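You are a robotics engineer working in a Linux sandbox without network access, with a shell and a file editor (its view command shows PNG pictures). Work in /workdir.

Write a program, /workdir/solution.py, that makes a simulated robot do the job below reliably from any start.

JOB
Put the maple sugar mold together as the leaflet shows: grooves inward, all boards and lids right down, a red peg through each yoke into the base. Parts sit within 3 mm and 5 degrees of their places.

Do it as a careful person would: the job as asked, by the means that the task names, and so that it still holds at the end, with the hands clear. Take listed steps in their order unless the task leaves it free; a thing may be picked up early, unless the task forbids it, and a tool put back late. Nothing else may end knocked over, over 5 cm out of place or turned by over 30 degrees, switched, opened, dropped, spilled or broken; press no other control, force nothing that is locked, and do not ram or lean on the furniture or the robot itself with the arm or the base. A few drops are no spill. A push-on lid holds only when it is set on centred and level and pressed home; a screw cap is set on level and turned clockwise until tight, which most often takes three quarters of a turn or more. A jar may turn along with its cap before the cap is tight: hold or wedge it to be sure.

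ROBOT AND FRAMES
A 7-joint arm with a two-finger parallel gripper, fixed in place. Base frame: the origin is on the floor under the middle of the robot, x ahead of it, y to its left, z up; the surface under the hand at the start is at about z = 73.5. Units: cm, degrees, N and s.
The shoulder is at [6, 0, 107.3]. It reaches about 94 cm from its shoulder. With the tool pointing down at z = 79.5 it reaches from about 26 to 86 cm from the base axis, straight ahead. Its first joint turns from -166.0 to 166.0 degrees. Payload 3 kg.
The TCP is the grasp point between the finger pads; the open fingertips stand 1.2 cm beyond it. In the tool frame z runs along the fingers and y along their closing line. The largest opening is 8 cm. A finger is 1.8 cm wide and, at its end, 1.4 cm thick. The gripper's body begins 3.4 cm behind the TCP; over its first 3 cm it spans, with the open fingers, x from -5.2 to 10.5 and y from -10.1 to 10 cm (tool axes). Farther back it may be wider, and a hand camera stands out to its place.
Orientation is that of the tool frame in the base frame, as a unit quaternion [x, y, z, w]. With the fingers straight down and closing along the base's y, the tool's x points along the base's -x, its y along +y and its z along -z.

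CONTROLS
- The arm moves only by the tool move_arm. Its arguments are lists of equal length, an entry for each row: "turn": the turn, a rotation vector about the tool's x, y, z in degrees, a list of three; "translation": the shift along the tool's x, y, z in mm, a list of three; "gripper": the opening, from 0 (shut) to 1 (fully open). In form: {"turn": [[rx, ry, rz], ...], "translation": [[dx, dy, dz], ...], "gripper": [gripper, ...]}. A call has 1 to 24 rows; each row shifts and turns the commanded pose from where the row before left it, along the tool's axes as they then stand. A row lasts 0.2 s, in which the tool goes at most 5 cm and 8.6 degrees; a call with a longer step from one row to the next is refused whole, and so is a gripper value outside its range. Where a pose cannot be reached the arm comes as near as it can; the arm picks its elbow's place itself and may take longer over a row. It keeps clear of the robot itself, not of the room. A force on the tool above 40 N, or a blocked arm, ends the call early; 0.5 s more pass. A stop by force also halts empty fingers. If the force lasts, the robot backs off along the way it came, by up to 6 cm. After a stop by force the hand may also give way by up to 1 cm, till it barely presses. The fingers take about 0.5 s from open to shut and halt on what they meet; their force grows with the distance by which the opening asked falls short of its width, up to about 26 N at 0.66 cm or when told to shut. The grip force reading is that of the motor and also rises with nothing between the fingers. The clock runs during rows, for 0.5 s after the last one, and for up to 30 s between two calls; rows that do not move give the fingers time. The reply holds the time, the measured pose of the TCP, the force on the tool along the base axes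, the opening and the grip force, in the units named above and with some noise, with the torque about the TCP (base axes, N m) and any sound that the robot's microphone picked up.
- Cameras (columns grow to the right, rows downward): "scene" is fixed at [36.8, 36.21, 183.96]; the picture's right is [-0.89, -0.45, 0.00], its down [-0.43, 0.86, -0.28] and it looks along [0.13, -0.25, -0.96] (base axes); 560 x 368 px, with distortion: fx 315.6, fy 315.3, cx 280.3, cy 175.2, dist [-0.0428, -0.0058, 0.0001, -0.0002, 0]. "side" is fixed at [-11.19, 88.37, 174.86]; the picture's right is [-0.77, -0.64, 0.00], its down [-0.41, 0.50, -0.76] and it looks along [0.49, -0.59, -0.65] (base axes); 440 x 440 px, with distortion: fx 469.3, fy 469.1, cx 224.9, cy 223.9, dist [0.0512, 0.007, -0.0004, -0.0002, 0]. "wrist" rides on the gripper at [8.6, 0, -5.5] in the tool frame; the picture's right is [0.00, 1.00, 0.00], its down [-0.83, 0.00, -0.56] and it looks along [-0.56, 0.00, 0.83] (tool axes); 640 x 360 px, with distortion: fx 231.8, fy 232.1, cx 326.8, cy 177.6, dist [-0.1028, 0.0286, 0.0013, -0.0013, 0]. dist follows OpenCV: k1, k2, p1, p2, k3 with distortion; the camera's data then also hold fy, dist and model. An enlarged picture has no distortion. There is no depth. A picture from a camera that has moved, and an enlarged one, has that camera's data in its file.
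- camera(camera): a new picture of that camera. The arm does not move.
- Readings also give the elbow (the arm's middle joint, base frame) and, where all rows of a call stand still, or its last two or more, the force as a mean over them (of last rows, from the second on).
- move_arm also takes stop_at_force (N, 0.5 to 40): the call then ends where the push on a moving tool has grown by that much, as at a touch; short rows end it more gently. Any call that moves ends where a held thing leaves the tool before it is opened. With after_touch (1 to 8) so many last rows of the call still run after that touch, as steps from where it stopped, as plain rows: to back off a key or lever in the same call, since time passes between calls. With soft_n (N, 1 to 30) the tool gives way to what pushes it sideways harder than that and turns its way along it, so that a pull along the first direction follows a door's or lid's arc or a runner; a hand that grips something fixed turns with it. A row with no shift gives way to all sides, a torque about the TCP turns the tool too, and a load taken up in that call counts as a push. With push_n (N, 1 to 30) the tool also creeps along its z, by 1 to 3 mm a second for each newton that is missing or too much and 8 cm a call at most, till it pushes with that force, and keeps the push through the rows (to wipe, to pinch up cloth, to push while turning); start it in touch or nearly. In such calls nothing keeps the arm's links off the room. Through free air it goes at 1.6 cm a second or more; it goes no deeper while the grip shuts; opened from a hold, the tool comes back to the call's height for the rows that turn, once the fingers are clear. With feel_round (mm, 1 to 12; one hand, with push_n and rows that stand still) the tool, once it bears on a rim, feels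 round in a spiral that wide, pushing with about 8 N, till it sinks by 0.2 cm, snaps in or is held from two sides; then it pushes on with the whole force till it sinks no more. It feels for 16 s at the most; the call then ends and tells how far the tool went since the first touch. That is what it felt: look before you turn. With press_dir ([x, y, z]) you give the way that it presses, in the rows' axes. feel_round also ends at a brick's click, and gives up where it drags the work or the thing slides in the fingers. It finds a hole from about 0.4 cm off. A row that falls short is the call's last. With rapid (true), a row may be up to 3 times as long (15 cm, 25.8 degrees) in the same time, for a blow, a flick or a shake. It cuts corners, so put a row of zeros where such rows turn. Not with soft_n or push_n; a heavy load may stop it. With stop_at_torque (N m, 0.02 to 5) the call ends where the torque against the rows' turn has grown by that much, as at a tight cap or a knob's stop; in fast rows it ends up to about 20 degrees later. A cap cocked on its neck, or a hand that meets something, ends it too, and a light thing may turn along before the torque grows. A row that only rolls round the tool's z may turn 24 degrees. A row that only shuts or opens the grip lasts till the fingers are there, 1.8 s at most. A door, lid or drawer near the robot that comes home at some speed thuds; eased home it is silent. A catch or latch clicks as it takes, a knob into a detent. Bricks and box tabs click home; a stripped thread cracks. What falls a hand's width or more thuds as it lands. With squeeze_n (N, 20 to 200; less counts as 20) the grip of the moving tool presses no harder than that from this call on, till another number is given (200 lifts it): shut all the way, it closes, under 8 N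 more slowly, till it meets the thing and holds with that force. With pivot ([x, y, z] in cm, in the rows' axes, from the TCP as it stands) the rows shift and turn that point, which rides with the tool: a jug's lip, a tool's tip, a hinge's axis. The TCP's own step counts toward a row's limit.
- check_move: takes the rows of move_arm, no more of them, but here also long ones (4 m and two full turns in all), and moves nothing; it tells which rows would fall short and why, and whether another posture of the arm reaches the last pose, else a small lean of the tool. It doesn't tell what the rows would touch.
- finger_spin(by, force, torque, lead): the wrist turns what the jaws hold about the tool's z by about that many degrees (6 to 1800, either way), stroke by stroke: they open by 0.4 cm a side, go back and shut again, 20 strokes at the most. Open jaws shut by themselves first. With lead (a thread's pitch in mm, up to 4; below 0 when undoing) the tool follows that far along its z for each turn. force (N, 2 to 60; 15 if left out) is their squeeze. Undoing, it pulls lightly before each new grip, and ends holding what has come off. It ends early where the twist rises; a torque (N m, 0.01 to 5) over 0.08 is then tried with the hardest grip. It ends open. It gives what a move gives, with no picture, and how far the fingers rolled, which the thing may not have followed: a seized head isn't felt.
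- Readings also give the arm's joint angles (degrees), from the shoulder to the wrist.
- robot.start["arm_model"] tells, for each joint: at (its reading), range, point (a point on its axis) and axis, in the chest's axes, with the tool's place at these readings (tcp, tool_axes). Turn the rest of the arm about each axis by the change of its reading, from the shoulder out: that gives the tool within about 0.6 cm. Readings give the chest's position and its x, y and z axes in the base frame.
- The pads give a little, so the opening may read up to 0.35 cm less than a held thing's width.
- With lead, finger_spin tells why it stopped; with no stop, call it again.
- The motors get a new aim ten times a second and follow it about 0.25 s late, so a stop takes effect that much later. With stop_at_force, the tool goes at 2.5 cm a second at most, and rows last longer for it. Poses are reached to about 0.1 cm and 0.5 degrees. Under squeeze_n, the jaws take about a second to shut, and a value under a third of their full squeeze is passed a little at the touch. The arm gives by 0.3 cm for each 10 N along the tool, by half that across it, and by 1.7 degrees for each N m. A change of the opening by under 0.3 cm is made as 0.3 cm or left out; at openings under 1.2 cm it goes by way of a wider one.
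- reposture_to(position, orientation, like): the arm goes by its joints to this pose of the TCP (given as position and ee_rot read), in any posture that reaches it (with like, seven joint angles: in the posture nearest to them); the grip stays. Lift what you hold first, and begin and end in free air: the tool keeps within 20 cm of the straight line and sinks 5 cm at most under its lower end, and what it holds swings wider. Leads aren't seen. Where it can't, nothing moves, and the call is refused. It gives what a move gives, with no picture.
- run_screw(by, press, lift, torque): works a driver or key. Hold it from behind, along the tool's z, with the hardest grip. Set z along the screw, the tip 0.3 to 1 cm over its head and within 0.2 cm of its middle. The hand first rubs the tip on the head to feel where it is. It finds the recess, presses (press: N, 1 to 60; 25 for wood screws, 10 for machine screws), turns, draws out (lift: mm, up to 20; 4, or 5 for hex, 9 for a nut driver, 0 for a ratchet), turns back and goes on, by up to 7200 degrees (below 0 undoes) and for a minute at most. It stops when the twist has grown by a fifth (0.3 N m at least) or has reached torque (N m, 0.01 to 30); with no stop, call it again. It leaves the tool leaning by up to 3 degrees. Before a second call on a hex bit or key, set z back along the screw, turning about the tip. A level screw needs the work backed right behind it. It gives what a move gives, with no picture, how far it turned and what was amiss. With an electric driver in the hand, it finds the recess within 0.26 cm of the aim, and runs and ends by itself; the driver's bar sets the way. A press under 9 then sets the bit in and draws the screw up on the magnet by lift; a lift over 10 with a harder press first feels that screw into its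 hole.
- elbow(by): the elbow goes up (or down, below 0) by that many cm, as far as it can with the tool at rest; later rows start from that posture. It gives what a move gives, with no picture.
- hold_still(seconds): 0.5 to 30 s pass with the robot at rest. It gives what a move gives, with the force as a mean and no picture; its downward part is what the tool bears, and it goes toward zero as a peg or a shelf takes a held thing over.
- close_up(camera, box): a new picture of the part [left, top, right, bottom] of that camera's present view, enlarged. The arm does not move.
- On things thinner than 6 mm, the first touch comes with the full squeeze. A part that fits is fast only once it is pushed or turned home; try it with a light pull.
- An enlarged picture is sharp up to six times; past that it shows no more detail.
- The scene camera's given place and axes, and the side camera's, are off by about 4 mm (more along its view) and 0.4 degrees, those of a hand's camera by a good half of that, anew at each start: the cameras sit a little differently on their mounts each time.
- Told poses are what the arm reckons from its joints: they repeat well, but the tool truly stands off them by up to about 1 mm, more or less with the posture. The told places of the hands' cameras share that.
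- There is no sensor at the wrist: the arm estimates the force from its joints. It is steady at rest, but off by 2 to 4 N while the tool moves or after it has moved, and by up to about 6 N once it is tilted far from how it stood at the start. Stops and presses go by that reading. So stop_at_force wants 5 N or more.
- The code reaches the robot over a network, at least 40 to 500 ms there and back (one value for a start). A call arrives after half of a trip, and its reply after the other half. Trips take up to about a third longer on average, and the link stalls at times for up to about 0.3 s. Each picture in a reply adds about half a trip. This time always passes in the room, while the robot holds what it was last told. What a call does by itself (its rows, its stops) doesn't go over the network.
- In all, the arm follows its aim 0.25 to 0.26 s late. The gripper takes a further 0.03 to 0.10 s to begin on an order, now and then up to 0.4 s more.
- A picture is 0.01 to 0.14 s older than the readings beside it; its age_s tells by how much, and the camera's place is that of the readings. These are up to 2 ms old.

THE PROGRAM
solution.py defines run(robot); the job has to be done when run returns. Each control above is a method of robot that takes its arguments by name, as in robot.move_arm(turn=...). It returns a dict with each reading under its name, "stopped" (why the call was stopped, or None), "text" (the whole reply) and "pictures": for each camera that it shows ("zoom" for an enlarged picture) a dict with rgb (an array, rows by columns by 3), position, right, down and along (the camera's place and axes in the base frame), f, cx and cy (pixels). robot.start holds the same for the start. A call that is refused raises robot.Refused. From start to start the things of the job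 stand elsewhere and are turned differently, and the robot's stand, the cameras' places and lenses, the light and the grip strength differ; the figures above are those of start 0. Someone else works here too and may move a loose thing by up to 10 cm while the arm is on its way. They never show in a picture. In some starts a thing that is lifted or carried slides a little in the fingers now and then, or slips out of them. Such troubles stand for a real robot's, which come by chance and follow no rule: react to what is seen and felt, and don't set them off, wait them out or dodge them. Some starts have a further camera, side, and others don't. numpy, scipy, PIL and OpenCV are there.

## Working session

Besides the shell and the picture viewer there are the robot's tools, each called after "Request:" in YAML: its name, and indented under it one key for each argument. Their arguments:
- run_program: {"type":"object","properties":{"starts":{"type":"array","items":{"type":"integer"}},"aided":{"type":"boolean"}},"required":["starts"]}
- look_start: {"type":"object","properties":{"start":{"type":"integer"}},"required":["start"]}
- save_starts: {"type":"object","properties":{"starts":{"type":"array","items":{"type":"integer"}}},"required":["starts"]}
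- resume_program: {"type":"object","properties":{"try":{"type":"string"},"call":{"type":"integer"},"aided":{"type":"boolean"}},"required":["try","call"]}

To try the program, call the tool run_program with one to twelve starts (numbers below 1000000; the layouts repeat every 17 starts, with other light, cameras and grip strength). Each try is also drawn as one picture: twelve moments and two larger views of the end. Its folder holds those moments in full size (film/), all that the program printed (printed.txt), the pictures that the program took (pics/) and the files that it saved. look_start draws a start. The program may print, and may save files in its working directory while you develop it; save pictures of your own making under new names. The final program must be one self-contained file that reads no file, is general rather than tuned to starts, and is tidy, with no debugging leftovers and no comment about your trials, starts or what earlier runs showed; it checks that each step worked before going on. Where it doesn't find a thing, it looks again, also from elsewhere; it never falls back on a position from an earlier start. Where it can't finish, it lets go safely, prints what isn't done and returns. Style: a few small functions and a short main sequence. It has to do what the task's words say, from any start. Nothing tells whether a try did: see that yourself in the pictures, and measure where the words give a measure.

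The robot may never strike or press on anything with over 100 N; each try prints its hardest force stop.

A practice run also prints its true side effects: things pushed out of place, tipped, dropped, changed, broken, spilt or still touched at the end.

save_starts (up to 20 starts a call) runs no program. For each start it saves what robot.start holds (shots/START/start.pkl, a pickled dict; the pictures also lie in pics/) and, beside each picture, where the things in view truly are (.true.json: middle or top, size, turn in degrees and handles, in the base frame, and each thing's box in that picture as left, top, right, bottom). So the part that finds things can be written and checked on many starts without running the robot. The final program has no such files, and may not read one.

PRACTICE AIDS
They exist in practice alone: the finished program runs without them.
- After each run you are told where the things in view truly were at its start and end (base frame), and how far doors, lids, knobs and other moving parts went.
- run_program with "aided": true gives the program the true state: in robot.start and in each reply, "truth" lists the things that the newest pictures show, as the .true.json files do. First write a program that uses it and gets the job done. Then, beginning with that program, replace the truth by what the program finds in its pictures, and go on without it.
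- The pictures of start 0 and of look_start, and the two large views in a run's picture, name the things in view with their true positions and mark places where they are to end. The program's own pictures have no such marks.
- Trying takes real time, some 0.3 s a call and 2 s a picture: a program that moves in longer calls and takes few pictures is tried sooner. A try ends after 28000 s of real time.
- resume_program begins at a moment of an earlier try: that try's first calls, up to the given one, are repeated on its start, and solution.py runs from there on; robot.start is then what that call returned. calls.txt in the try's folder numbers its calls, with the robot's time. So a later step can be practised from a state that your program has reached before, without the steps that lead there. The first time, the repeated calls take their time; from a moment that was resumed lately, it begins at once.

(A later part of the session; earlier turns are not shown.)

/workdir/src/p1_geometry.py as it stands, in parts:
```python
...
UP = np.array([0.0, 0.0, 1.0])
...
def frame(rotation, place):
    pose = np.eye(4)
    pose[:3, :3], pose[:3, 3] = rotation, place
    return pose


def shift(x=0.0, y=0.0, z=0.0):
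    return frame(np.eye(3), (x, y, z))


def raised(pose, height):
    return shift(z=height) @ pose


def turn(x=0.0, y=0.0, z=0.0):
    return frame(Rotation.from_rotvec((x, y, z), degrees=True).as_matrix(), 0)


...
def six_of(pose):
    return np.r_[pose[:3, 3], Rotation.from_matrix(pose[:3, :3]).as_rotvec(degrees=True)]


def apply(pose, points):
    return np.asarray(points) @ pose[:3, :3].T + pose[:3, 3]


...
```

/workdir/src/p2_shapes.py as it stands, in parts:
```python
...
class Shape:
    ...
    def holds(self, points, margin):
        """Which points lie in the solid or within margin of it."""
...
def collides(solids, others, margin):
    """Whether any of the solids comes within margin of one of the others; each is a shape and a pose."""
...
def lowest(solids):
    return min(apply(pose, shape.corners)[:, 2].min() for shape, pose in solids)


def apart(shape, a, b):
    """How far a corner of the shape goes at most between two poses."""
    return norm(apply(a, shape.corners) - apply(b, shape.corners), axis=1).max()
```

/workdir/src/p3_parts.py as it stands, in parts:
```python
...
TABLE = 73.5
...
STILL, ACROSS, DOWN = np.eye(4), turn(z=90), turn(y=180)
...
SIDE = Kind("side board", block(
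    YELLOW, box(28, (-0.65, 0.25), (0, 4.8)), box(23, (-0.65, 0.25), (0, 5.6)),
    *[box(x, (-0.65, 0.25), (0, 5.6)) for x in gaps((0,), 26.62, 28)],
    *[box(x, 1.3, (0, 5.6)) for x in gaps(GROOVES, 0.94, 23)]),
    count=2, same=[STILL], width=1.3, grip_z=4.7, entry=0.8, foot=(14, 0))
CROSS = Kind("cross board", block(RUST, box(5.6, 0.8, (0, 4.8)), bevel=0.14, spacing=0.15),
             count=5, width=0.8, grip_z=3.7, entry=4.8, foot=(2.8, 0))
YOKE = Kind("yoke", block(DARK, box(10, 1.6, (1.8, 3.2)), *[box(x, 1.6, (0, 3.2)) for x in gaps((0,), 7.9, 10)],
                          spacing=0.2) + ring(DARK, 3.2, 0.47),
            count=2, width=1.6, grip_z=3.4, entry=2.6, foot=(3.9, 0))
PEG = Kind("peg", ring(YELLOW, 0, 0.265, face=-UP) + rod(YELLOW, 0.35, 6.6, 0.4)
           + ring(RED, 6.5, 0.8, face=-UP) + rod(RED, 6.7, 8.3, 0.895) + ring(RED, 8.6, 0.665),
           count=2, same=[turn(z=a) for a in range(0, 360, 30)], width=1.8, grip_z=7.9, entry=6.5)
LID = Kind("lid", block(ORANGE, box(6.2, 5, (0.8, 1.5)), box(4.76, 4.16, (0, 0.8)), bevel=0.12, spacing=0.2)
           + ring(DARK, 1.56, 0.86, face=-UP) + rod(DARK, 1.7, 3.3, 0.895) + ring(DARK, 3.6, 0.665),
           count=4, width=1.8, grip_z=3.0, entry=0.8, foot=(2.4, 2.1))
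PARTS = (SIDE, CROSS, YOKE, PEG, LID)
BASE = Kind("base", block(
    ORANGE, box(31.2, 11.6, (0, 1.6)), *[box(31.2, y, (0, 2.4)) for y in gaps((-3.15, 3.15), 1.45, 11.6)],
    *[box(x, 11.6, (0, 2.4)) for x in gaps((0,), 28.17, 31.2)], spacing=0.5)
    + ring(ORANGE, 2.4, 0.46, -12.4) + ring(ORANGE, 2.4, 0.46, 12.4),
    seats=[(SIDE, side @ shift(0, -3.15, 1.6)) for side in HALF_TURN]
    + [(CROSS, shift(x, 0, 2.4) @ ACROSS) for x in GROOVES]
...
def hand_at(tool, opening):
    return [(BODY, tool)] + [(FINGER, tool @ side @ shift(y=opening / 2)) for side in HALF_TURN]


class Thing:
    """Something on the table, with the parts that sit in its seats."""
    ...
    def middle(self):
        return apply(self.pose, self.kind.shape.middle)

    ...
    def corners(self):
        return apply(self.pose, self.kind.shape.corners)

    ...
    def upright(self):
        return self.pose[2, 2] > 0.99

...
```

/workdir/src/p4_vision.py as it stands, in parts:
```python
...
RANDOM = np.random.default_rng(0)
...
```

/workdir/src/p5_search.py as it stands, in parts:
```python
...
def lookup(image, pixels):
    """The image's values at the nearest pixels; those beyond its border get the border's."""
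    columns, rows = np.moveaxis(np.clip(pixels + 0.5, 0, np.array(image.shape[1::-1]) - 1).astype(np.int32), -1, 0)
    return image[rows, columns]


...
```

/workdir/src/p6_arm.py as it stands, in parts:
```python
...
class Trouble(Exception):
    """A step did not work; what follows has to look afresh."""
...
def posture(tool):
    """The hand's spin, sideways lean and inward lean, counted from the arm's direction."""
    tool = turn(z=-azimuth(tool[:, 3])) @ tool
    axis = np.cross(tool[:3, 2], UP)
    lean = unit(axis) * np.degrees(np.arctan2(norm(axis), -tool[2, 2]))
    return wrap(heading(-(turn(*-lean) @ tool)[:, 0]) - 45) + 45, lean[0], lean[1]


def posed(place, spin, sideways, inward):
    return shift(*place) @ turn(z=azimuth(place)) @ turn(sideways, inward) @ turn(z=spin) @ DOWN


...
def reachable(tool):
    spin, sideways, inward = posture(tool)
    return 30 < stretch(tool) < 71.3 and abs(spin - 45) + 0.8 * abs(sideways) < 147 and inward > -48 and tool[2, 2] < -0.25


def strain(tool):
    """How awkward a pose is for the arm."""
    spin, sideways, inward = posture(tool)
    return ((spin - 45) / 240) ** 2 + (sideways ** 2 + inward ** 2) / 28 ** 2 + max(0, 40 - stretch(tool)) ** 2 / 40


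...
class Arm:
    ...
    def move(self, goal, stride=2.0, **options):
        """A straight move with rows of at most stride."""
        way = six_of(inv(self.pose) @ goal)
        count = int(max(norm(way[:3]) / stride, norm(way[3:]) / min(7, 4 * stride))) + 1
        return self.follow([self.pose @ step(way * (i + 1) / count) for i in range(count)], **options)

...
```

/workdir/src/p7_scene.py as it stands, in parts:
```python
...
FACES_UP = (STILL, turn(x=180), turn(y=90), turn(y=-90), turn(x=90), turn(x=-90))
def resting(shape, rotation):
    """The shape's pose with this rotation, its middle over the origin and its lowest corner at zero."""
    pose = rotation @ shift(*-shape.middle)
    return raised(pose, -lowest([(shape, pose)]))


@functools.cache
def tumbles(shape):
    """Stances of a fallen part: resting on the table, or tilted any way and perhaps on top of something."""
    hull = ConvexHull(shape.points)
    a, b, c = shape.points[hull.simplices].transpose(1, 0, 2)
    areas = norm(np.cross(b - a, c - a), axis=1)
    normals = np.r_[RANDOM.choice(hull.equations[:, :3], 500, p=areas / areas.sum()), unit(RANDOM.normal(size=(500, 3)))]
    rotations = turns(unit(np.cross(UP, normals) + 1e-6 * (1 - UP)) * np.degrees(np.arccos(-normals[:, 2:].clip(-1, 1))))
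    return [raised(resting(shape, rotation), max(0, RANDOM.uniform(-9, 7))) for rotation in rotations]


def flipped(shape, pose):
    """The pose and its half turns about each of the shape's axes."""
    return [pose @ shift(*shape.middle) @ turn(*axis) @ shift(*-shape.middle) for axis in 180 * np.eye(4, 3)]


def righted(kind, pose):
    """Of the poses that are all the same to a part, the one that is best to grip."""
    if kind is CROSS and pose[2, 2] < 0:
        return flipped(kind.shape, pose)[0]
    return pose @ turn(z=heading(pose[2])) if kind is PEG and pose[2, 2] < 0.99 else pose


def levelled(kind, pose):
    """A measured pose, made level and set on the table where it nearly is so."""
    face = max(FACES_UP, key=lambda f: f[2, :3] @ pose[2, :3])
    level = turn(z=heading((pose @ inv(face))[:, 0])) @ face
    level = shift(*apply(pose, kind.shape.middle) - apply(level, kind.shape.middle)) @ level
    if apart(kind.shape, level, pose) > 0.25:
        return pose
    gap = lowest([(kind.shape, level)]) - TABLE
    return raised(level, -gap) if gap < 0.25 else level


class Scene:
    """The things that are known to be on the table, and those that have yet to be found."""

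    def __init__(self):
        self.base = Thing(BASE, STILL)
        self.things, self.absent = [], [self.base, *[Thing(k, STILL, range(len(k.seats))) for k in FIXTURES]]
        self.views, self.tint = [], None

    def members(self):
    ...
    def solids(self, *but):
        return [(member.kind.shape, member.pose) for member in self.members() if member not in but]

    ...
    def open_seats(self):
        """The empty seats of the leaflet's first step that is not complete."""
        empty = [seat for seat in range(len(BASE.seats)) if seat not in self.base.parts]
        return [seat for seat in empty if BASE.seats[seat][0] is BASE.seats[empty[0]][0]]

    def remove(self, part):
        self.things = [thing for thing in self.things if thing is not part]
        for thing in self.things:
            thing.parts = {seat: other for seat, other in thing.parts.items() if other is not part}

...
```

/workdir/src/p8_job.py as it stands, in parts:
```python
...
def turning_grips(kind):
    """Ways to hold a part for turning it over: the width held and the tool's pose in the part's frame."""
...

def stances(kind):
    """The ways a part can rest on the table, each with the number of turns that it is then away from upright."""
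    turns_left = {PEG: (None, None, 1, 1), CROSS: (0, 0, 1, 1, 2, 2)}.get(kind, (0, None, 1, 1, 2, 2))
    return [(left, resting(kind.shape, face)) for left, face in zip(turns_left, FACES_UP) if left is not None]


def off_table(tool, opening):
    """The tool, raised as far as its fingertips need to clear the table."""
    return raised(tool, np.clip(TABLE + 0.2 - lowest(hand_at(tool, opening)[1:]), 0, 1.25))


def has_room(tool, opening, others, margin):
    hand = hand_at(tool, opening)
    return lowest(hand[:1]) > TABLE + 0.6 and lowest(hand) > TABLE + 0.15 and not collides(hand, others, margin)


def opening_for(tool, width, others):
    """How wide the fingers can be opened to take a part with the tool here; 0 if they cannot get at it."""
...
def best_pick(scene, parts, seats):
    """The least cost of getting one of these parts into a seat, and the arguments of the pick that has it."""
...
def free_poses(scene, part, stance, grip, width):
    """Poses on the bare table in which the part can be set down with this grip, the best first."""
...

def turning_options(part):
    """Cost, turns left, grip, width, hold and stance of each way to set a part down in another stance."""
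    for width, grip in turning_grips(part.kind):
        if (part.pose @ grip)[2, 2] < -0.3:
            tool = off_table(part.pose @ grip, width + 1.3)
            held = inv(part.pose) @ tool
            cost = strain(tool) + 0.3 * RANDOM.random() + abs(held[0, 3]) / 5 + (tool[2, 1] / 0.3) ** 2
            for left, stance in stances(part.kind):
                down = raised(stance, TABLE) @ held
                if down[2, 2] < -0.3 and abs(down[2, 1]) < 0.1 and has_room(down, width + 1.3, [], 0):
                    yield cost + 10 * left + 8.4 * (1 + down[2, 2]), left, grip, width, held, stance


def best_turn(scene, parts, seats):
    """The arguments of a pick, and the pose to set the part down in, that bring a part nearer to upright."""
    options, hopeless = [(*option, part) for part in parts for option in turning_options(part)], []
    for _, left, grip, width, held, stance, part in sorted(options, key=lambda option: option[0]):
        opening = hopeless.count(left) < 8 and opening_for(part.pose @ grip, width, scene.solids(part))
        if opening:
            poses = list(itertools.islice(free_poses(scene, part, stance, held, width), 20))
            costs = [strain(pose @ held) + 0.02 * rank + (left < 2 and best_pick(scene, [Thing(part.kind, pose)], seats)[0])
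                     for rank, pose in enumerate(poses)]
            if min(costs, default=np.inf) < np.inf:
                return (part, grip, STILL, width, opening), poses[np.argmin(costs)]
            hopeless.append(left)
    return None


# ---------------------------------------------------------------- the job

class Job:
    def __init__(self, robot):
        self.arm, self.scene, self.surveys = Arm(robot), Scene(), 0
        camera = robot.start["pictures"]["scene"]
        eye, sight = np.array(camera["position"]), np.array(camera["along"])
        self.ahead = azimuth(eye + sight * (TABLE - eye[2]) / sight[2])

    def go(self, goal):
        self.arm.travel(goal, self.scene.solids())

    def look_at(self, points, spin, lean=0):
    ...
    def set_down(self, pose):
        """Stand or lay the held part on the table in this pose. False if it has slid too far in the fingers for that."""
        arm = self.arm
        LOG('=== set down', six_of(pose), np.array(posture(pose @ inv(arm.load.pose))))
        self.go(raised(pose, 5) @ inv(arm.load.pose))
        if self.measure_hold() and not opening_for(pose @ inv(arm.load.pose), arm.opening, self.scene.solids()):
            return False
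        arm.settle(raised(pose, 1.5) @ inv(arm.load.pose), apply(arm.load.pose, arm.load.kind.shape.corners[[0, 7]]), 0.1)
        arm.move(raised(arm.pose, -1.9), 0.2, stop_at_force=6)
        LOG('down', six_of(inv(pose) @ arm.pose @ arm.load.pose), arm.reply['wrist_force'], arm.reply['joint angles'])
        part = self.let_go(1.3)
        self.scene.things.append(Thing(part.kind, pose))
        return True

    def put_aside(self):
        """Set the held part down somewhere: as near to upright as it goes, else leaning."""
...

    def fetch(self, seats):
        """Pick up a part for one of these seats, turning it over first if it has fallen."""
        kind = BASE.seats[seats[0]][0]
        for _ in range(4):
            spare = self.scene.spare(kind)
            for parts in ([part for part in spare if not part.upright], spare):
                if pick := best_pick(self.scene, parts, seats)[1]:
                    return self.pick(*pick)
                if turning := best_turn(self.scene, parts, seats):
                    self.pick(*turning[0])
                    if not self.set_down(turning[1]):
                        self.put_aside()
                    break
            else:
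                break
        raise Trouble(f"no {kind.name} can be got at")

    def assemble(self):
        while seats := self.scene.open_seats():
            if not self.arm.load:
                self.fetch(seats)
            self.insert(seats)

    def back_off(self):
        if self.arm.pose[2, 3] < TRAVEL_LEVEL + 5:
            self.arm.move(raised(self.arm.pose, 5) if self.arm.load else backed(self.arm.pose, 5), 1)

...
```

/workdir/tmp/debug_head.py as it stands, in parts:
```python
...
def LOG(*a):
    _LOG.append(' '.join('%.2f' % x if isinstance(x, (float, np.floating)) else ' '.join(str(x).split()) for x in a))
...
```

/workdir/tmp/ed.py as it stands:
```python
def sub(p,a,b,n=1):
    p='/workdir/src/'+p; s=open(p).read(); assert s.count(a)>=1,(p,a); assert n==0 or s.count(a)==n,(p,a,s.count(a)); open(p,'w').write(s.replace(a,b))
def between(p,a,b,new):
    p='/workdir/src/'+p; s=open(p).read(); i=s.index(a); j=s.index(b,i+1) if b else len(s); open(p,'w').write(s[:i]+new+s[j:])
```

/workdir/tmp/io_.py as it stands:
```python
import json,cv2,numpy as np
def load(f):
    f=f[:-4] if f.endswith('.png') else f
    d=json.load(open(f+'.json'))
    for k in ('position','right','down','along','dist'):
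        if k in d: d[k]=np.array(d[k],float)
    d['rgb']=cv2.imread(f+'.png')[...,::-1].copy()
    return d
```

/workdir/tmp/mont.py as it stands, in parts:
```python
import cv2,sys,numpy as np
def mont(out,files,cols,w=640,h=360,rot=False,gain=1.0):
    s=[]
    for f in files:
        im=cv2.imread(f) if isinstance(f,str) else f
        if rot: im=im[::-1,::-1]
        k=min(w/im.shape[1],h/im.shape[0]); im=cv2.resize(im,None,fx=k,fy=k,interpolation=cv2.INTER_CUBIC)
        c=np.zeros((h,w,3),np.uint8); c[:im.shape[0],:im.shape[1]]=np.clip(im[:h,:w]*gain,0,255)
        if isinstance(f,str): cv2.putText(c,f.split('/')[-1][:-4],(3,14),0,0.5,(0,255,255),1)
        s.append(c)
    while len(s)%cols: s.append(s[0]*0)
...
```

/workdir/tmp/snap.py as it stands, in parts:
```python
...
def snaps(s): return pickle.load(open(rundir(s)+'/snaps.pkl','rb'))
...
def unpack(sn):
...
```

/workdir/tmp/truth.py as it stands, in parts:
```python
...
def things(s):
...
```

View /workdir/tmp/a.png

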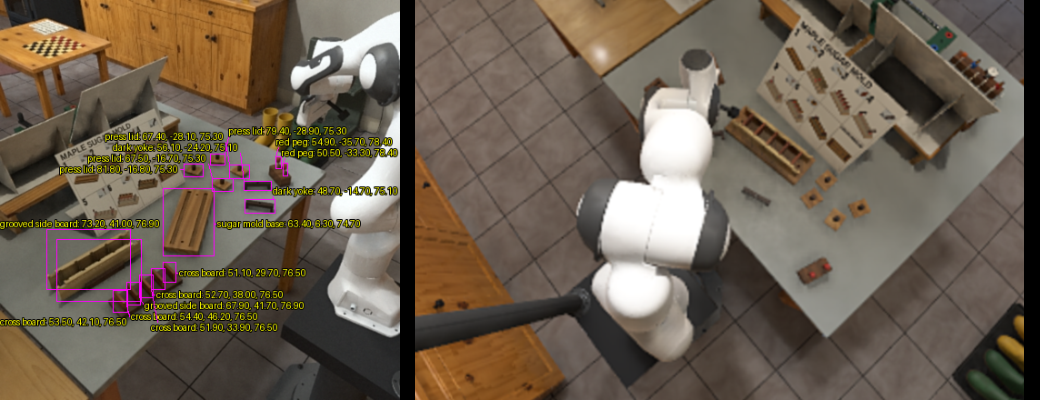

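```bash
cd /workdir/tmp && python3 - <<'E'
from ed import *
between('p7_scene.py','def levelled(kind, pose):','class Scene:','''def toppled(shape, pose):
    """The pose turned onto the nearest face, about its lowest edge."""
    face = max(FACES_UP, key=lambda f: f[2, :3] @ pose[2, :3])
    level = frame(Rotation.align_vectors([UP], [pose[:3, :3] @ face[2, :3]])[0].as_matrix(), 0) @ pose
    heights = apply(pose, shape.corners)[:, 2]
    edge = shape.corners[heights < heights.min() + 0.5].mean(0)
    return shift(*apply(pose, edge) - apply(level, edge)) @ level


def levelled(kind, pose):
    """A measured pose, made level and set on the table where it nearly is so."""
    level = toppled(kind.shape, pose)
    level = shift(*apply(pose, kind.shape.middle) - apply(level, kind.shape.middle)) @ level
    if apart(kind.shape, level, pose) > 0.25:
        return pose
    gap = lowest([(kind.shape, level)]) - TABLE
    return raised(level, -gap) if gap < 0.25 else level


''')
between('p8_job.py','def stances(kind):','def off_table','''@functools.cache
def stances(kind):
    """The ways a part can be set down, each with the number of turns that it is then away from upright.

    From those that are tilted it topples onto a face.
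    """
    def both(x=0, y=0):
        return [turn(x, y), turn(-x, -y)]

    by_turns = {PEG: [[], both(y=90) + both(y=120)], LID: [[STILL] + both(x=42) + both(y=38), both(x=90) + both(y=90)]}
    by_turns = by_turns.get(kind, [[STILL] + [DOWN] * (kind is CROSS), both(y=90), both(x=90)])
    return [(left, resting(kind.shape, rotation)) for left, some in enumerate(by_turns) for rotation in some]


''')
between('p8_job.py','def turning_options(part):','# ---------------------------------------------------------------- the job','''def turning_options(part):
    """Cost, turns left, grip, width, hold and stance of each way to set a part down anew."""
    for spin, (width, grip) in itertools.product(PEG.same[:6] if part.kind is PEG else [STILL], turning_grips(part.kind)):
        tool = part.pose @ spin @ grip
        if tool[2, 2] < -0.3 and abs(tool[2, 1]) < 0.7 and reachable(tool):
            held = inv(part.pose) @ off_table(tool, width + 1.3)
            cost = strain(tool) + 0.3 * RANDOM.random() + abs(held[0, 3]) / 5 + (tool[2, 1] / 0.3) ** 2
            for left, stance in stances(part.kind):
                down = raised(stance, TABLE) @ inv(spin) @ held
                if down[2, 2] < -0.3 and abs(down[2, 1]) < 0.1 and has_room(down, width + 1.3, [], 0):
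                    yield cost + 10 * left + 8.4 * (1 + down[2, 2]), left, spin @ grip, width, held, stance @ inv(spin)


def possible_turns(scene, parts):
    """The turning options for which the fingers can get at the part, cheapest first, each with part and opening."""
    options = [(*option, part) for part in parts for option in turning_options(part)]
    for option in sorted(options, key=lambda option: option[0]):
        _, _, grip, width, _, _, part = option
        if opening := opening_for(part.pose @ grip, width, scene.solids(part)):
            yield *option, opening


def effort(scene, part, pose, seats):
    """About what it would cost to get the part into a seat if it lay in this pose."""
    actual, part.pose = part.pose, righted(part.kind, pose)
    cost = best_pick(scene, [part], seats)[0]
    if cost == np.inf:
        cost = 10 + next(possible_turns(scene, [part]), [60])[0]
    part.pose = actual
    return cost


def best_turn(scene, parts, seats, most):
    """The arguments of a pick, and the pose to set the part down in, that leave it at most so many turns from upright."""
    tried = []
    for _, left, grip, width, held, stance, part, opening in possible_turns(scene, parts):
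        if left <= most and tried.count(left) < 6:
            tried.append(left)
            poses = list(itertools.islice(free_poses(scene, part, stance, held, width), 0, 36, 2))
            costs = [strain(pose @ held) + effort(scene, part, toppled(part.kind.shape, pose), seats) + 0.03 * rank
                     for rank, pose in enumerate(poses)]
            if min(costs, default=60) < 60:
                return (part, grip, STILL, width, opening), poses[np.argmin(costs)]
    return None


def best_drag(scene, part, seats):
    """The pose of the shut fingers on top of a part, and the way to pull it to where it can be got at."""
    shape, others = part.kind.shape, scene.solids(part)
    grid, room = scene.room()
    points = apply(part.pose, shape.corners.reshape(-1, 8, 3).mean(1))
    spot = np.r_[part.middle[:2], 0]
    ray = spot + np.outer(np.arange(TABLE, TABLE + 30, 0.05), UP)
    top = ray[shape.holds(apply(inv(part.pose), ray), 0.5)][-1] - 0.5 * UP
    tools = [posed(top + 1.3 * UP, spin, 0, -lean) for lean in (0, 15, 30) for spin in (0, 45, 90, 135)]
    drags = []
    for distance, angle in itertools.product((4, 8), range(0, 360, 30)):
        ways = [turn(z=angle)[:3, 0] * d for d in np.linspace(1, distance, 4)]
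        pose = shift(*ways[-1]) @ part.pose
        tool = next((t for t in tools if all(reachable(shift(*way) @ t) and not collides(hand_at(shift(*way) @ t, 0), others, 0.3)
                                             for way in [0 * UP] + ways)), None)
        if tool is not None and not collides([(shape, shift(*way + 0.2 * UP) @ part.pose) for way in ways], others, -0.1):
            free = lookup(room, (apply(pose, shape.middle) - grid[0, 0])[1::-1])
            cost = effort(scene, part, pose, seats) + abs(norm(pose[:2, 3]) - 60) / 4 - min(free, 6) + 2 * RANDOM.random()
            drags.append((cost, tool, ways[-1]))
    return min(drags, key=lambda drag: drag[0])[1:] if drags else None


''')
sub('p8_job.py','''    points = apply(part.pose, shape.corners.reshape(-1, 8, 3).mean(1))
''','')
sub('p8_job.py','''        self.scene.things.append(Thing(part.kind, pose))
''','''        self.scene.things.append(Thing(part.kind, righted(part.kind, toppled(part.kind.shape, pose))))
''')
between('p8_job.py','    def fetch(self, seats):','    def assemble','''    def drag(self, part, tool, way):
        """Press the shut fingers lightly on a part and pull it along."""
        arm = self.arm
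        LOG('=== drag', part.kind.name, six_of(part.pose), way, np.array(posture(tool)))
        arm.gripper = 0.0
        self.go(raised(tool, 2.5))
        if not arm.move(raised(tool, -1.2), 0.2, stop_at_force=6):
            LOG('touch', (arm.pose - tool)[2, 3], arm.reply['wrist_force'])
            arm.move(raised(arm.pose, -0.15))
            LOG('press', (arm.pose - tool)[2, 3], arm.reply['wrist_force'])
            arm.move(shift(*way) @ arm.pose, 0.5, stop_at_force=15)
            LOG('dragged', (arm.pose - tool)[:3, 3], arm.reply['wrist_force'])
        arm.move(raised(arm.pose, 4))

    def fetch(self, seats):
        """Pick up a part for one of these seats; one that has fallen may have to be turned or pulled clear first."""
        scene, kind = self.scene, BASE.seats[seats[0]][0]
        spare = scene.spare(kind)
        for parts in ([part for part in spare if not part.upright], spare):
            cost, pick = best_pick(scene, parts, seats)
            awkward = [part for part in parts if cost > 4 and not (pick and part.upright)]
            if turning := best_turn(scene, awkward, seats, 0 if pick else 2):
                self.pick(*turning[0])
                return self.set_down(turning[1]) or self.put_aside()
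            if pick:
                return self.pick(*pick)
        for part in spare:
            if drag := best_drag(scene, part, seats):
                self.drag(part, *drag)
                raise Trouble(f"the {kind.name} had to be pulled clear")
        raise Trouble(f"no {kind.name} can be got at")

''')
between('p8_job.py','    def assemble(self):','    def back_off','''    def assemble(self):
        for _ in range(2 * len(BASE.seats) + 8):
            if seats := self.scene.open_seats():
                (self.insert if self.arm.load else self.fetch)(seats)

''')
E
cat > t21.py <<'E'
from snap import *
run=sys.argv[1]; S=snaps(run); rng=np.random.default_rng(int(sys.argv[2]))
def desc(g): return np.array(posture(g)).round().astype(int).tolist()
cases=[(SIDE,turn(x=90)),(SIDE,turn(x=-90)),(CROSS,turn(x=90)),(YOKE,turn(x=90)),(YOKE,turn(x=180)),(PEG,turn(y=-94)),(PEG,turn(x=180)),(LID,turn(x=131)),(LID,turn(y=139)),(LID,turn(x=180)),(LID,turn(x=90))]
for kind,rot in cases:
    sc,V=unpack(S[1]); room=sc.room(); sc.room=lambda:room
    for seat,(k,_) in enumerate(BASE.seats):
        if PARTS.index(k)<PARTS.index(kind): sc.remove(sc.spare(k)[0]); sc.base.parts[seat]=Thing(k,sc.base.pose@BASE.seats[seat][1])
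    old=sc.spare(kind)[0]; sc.remove(old)
    for _ in range(500):
        pose=shift(*old.middle[:2]+rng.normal(size=2)*5,TABLE)@turn(z=rng.uniform(0,360))@resting(kind.shape,rot)
        if not collides([(kind.shape,pose)],sc.solids(),0.1): break
    part=Thing(kind,righted(kind,pose)); sc.things.append(part); o=[]; t0=time.time(); seats=sc.open_seats()
    for it in range(6):
        c,p=best_pick(sc,[part],seats)
        t=best_turn(sc,[part] if c>4 and not (p and part.upright) else [],seats,0 if p else 2)
        if t:
            (_,g,_,w,op),new=t; o.append((w,desc(part.pose@g),desc(new@g),new[2,:3].round(1).tolist())); part.pose=righted(kind,toppled(kind.shape,new))
        elif p: o.append(('PICK',round(c,1),desc(part.pose@p[2]@p[1]),round(np.degrees(np.arccos(-p[1][2,2]))))); break
        elif d:=best_drag(sc,part,seats): part.pose=shift(*d[1])@part.pose; o.append(('drag',d[1].round().tolist()[:2]))
        else: o.append('NONE'); break
    print(kind.name,pose[2,:3].round(1),round(norm(pose[:2,3])),*o,f'{time.time()-t0:.0f}s',flush=True)
E
(timeout 550 python3 t21.py 015_start9 1 > o1.txt &  timeout 550 python3 t21.py 015_start7 2 > o2.txt; wait); cat o1.txt o2.txt | sed 's/np.float64//g; s/\.0,/,/g; s/, /,/g'
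```

```text
side board [0. 1. 0.] 91 NONE 1s
side board [ 0. -1.  0.] 88 NONE 0s
cross board [0. 1. 0.] 69 (5.6,[34,0,0],[-8,0,0],[0,1,0.0]) (5.6,[-8,-3,-22],[99,-67,-10],[0,0,1.0]) ('PICK',(0.1),[9,0,0],0) 4s
yoke [0. 1. 0.] 51 (3.2,[63,0,0],[-19,0,0],[0,1,0.0]) (1.4,[-17,-6,-22],[112,-63,-25],[-1,0,0.0]) (1.6,[22,-23,56],[2,1,-30],[0,0,1.0]) ('PICK',(0.1),[2,0,0],0) 6s
yoke [ 0.  0. -1.] 52 (1.6,[35,13,-18],[125,-55,-39],[1,0,0.0]) (1.6,[126,36,27],[100,-44,-8],[0,0,1.0]) ('PICK',(0.1),[102,0,0],0) 4s
peg [ 1.   0.  -0.1] 49 NONE 1s
peg [ 0.  0. -1.] 59 (0.8,[-5,3,30],[-55,-25,-17],[-0.4,-0.8,-0.5]) ('PICK',(10.4),[-61,39,22],45) 3s
lid [ 0.   0.8 -0.7] 63 ('drag',[-7,-4.0]) (6.2,[185,-3,33],[111,-52,-20],[0,0.7,0.7]) ('PICK',(0.0),[21,0,0],0) 3s
lid [-0.7  0.  -0.8] 58 (5,[-25,-15,-31],[86,-67,4],[-0.6,0,0.8]) ('PICK',(0.1),[-3,0,0],0) 0s
lid [ 0.  0. -1.] 74 (5,[74,29,-8],[101,-59,-12],[-1,0,0.0]) (5,[-78,29,6],[83,22,-3],[-0.6,0,0.8]) ('PICK',(0.1),[-6,0,0],0) 2s
lid [0. 1. 0.] 62 (6.2,[11,4,-22],[92,-25,-1],[0,0.7,0.7]) ('PICK',(0.1),[91,0,0],0) 1s
side board [0. 1. 0.] 86 NONE 1s
side board [ 0. -1.  0.] 82 NONE 0s
cross board [0. 1. 0.] 91 (5.6,[-45,-16,-16],[98,-67,-9],[0,0,1.0]) ('PICK',(0.1),[8,0,0],0) 1s
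yoke [0. 1. 0.] 58 (1.4,[-64,-20,-10],[119,-59,-32],[1,0,0.0]) (1.6,[29,22,-39],[-63,40,21],[0,0,1.0]) ('PICK',(0.1),[115,0,0],0) 1s
yoke [ 0.  0. -1.] 60 (1.6,[163,-11,-36],[75,51,-14],[1,0,0.0]) (1.6,[74,-58,17],[8,4,-30],[0,0,1.0]) ('PICK',(0.1),[8,0,0],0) 3s
peg [ 1.   0.  -0.1] 73 (1.8,[29,-6,10],[146,-4,-6],[1,0,0.0]) ('PICK',(10.5),[146,-25,-37],45) 3s
peg [ 0.  0. -1.] 83 (0.8,[41,20,-23],[-12,6,29],[-0.9,0,-0.5]) ('PICK',(10.5),[168,-10,-44],45) 3s
lid [ 0.   0.8 -0.7] 82 ('drag',[-0,-4.0]) (6.2,[-1,0,3],[-55,-31,-21],[0,1,0.0]) (1.8,[127,18,13],[18,-8,24],[0,0.7,0.7]) ('PICK',(0.0),[18,0,0],0) 4s
lid [-0.7  0.  -0.8] 79 (5,[19,11,-32],[105,-65,-18],[-0.6,0,0.8]) ('PICK',(0.0),[17,0,0],0) 0s
lid [ 0.  0. -1.] 82 ('drag',[-0,-8.0]) (5,[-62,-26,-14],[114,-55,-25],[-1,0,0.0]) (5,[115,27,13],[108,-21,-7],[-0.6,0,0.8]) ('PICK',(0.0),[17,0,0],0) 4s
lid [0. 1. 0.] 82 (6.2,[69,-14,5],[19,10,-31],[0,0.7,0.7]) ('PICK',(0.0),[19,0,0],0) 0s
```

```bash
cd /workdir; wc -l src/*; ls tmp | head -80; cat tmp/build.sh; cat tmp/debug_head.py
```

```text
   77 src/p1_geometry.py
  123 src/p2_shapes.py
  108 src/p3_parts.py
  147 src/p4_vision.py
  147 src/p5_search.py
  152 src/p6_arm.py
  168 src/p7_scene.py
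  547 src/p8_job.py
   21 src/p9_main.py
 1490 total
a.png
all.txt
b.png
build.sh
c.png
col.py
common.py
d.png
dbg1.py
dbg2.py
dbg3.py
debug_head.py
dev.py
ed.py
f1.png
f10.png
f5.png
io_.py
lg.sh
mont.py
o1.txt
o2.txt
old_solution.py
ov.py
p7_old.py
parts_param.py
planall.py
raw.py
rect.py
s1.py
sc0.png
sc1.png
sc2.png
snap.py
src_v1
t1.py
t10.py
t11.py
t12.py
t13.py
t14.py
t15.py
t16.py
t17.py
t18.py
t19.py
t2.py
t20.py
t21.py
t22.py
t3.py
t4.py
t5.py
t6.py
t7.py
t8.py
t9.py
truth.py
cd /workdir; (cat src/p[1-8]*.py; echo "PATIENCE, SEED, STOP_AT, TIP, DROP, CHANCE, ROWS = 10, 0, None, {}, {}, 0, (3, 11)"; echo "$1"; cat tmp/debug_head.py src/p9*.py) > solution.py; python3 -c "import solution"

_LOG, _PICS, _SNAPS = [], [], []
np.set_printoptions(precision=2, suppress=True, linewidth=200)
def LOG(*a):
    _LOG.append(' '.join('%.2f' % x if isinstance(x, (float, np.floating)) else ' '.join(str(x).split()) for x in a))
def DRAW(view, shape, pose, others):
    if not _PICS or _PICS[-1][0] is not view:
        _PICS.append((view, np.clip(view.rgb[..., ::-1] * 1.4, 0, 255).astype(np.uint8)))
    _LOG[-1] += ' #%d' % (len(_PICS) - 1)
    for u in view.pixels(visible_edges(view, shape, pose, others)[0]):
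        cv2.circle(_PICS[-1][1], tuple(int(x) for x in u * 16), 9, (0, 255, 0), -1, cv2.LINE_AA, 4)
def SNAP(what, scene, views, kind=None):
    _SNAPS.append(dict(what=what, kind=kind and kind.name, tint=scene.tint,
        views=[(cv2.imencode('.png', v.rgb.astype(np.uint8))[1], v.tool, v.camera, v.f, v.centre, norm((v.hand[1][1] - v.hand[2][1])[:3, 3])) for v in views],
        things=[(t.kind.name, t.pose, {s: p.pose for s, p in t.parts.items()}) for t in scene.things]))
    LOG('snap', len(_SNAPS) - 1, what)
def FLUSH():
    open('log.txt', 'w').write('\n'.join(_LOG) + '\n')
    import pickle
    pickle.dump(_SNAPS, open('snaps.pkl', 'wb'))
    pickle.dump([cv2.imencode('.jpg', im)[1] for _, im in _PICS], open('overlays.pkl', 'wb'))
class Enough(Exception):
    pass
class WRAP:
    """own fault injection: opens the fingers in a row of the move after a pick"""
    def __init__(self, robot):
        self._r, self.drop, self.n = robot, None, {}
        self.rng = np.random.default_rng(int(abs(robot.start['position'][0]) * 100) + SEED)
    def __getattr__(self, name):
        return getattr(self._r, name)
    def move_arm(self, **k):
        if self.drop is None:
            return self._r.move_arm(**k)
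        (row, w), self.drop = self.drop, None
        row = min(row, len(k['turn']) - 2)
        k = dict(turn=k['turn'][:row + 2], translation=k['translation'][:row + 2], gripper=[0.0] * row + [min(1, (w + 0.8) / 8)] * 2)
        self._r.move_arm(**k)
        r = self._r.move_arm(turn=[[0, 0, 0]] * 5, translation=[[0, 0, 0]] * 5, gripper=[k['gripper'][-1]] * 2 + [0.0] * 3)
        LOG('INJECTED', row, r['position'])
        return r
def INJECT(job):
    w, arm = job.arm.robot, job.arm
    name = arm.load.kind.name
    n = w.n[name] = w.n.get(name, 0) + 1
    if STOP_AT == name: raise Enough()
    if n in TIP.get(name, ()):
        pose = next(free_poses(job.scene, arm.load, resting(arm.load.kind.shape, STILL), inv(arm.load.pose), arm.opening))
        tool = raised(pose, 4) @ inv(arm.load.pose) @ turn(x=w.rng.choice([-35, 35]))
        job.go(tool); arm.set_opening(7); arm.move(raised(arm.pose, 8)); LOG('TIPPED'); arm.set_opening(0)
    elif n in DROP.get(name, ()) or w.rng.random() < CHANCE:
        w.drop = (int(w.rng.integers(*ROWS)), arm.opening)
```

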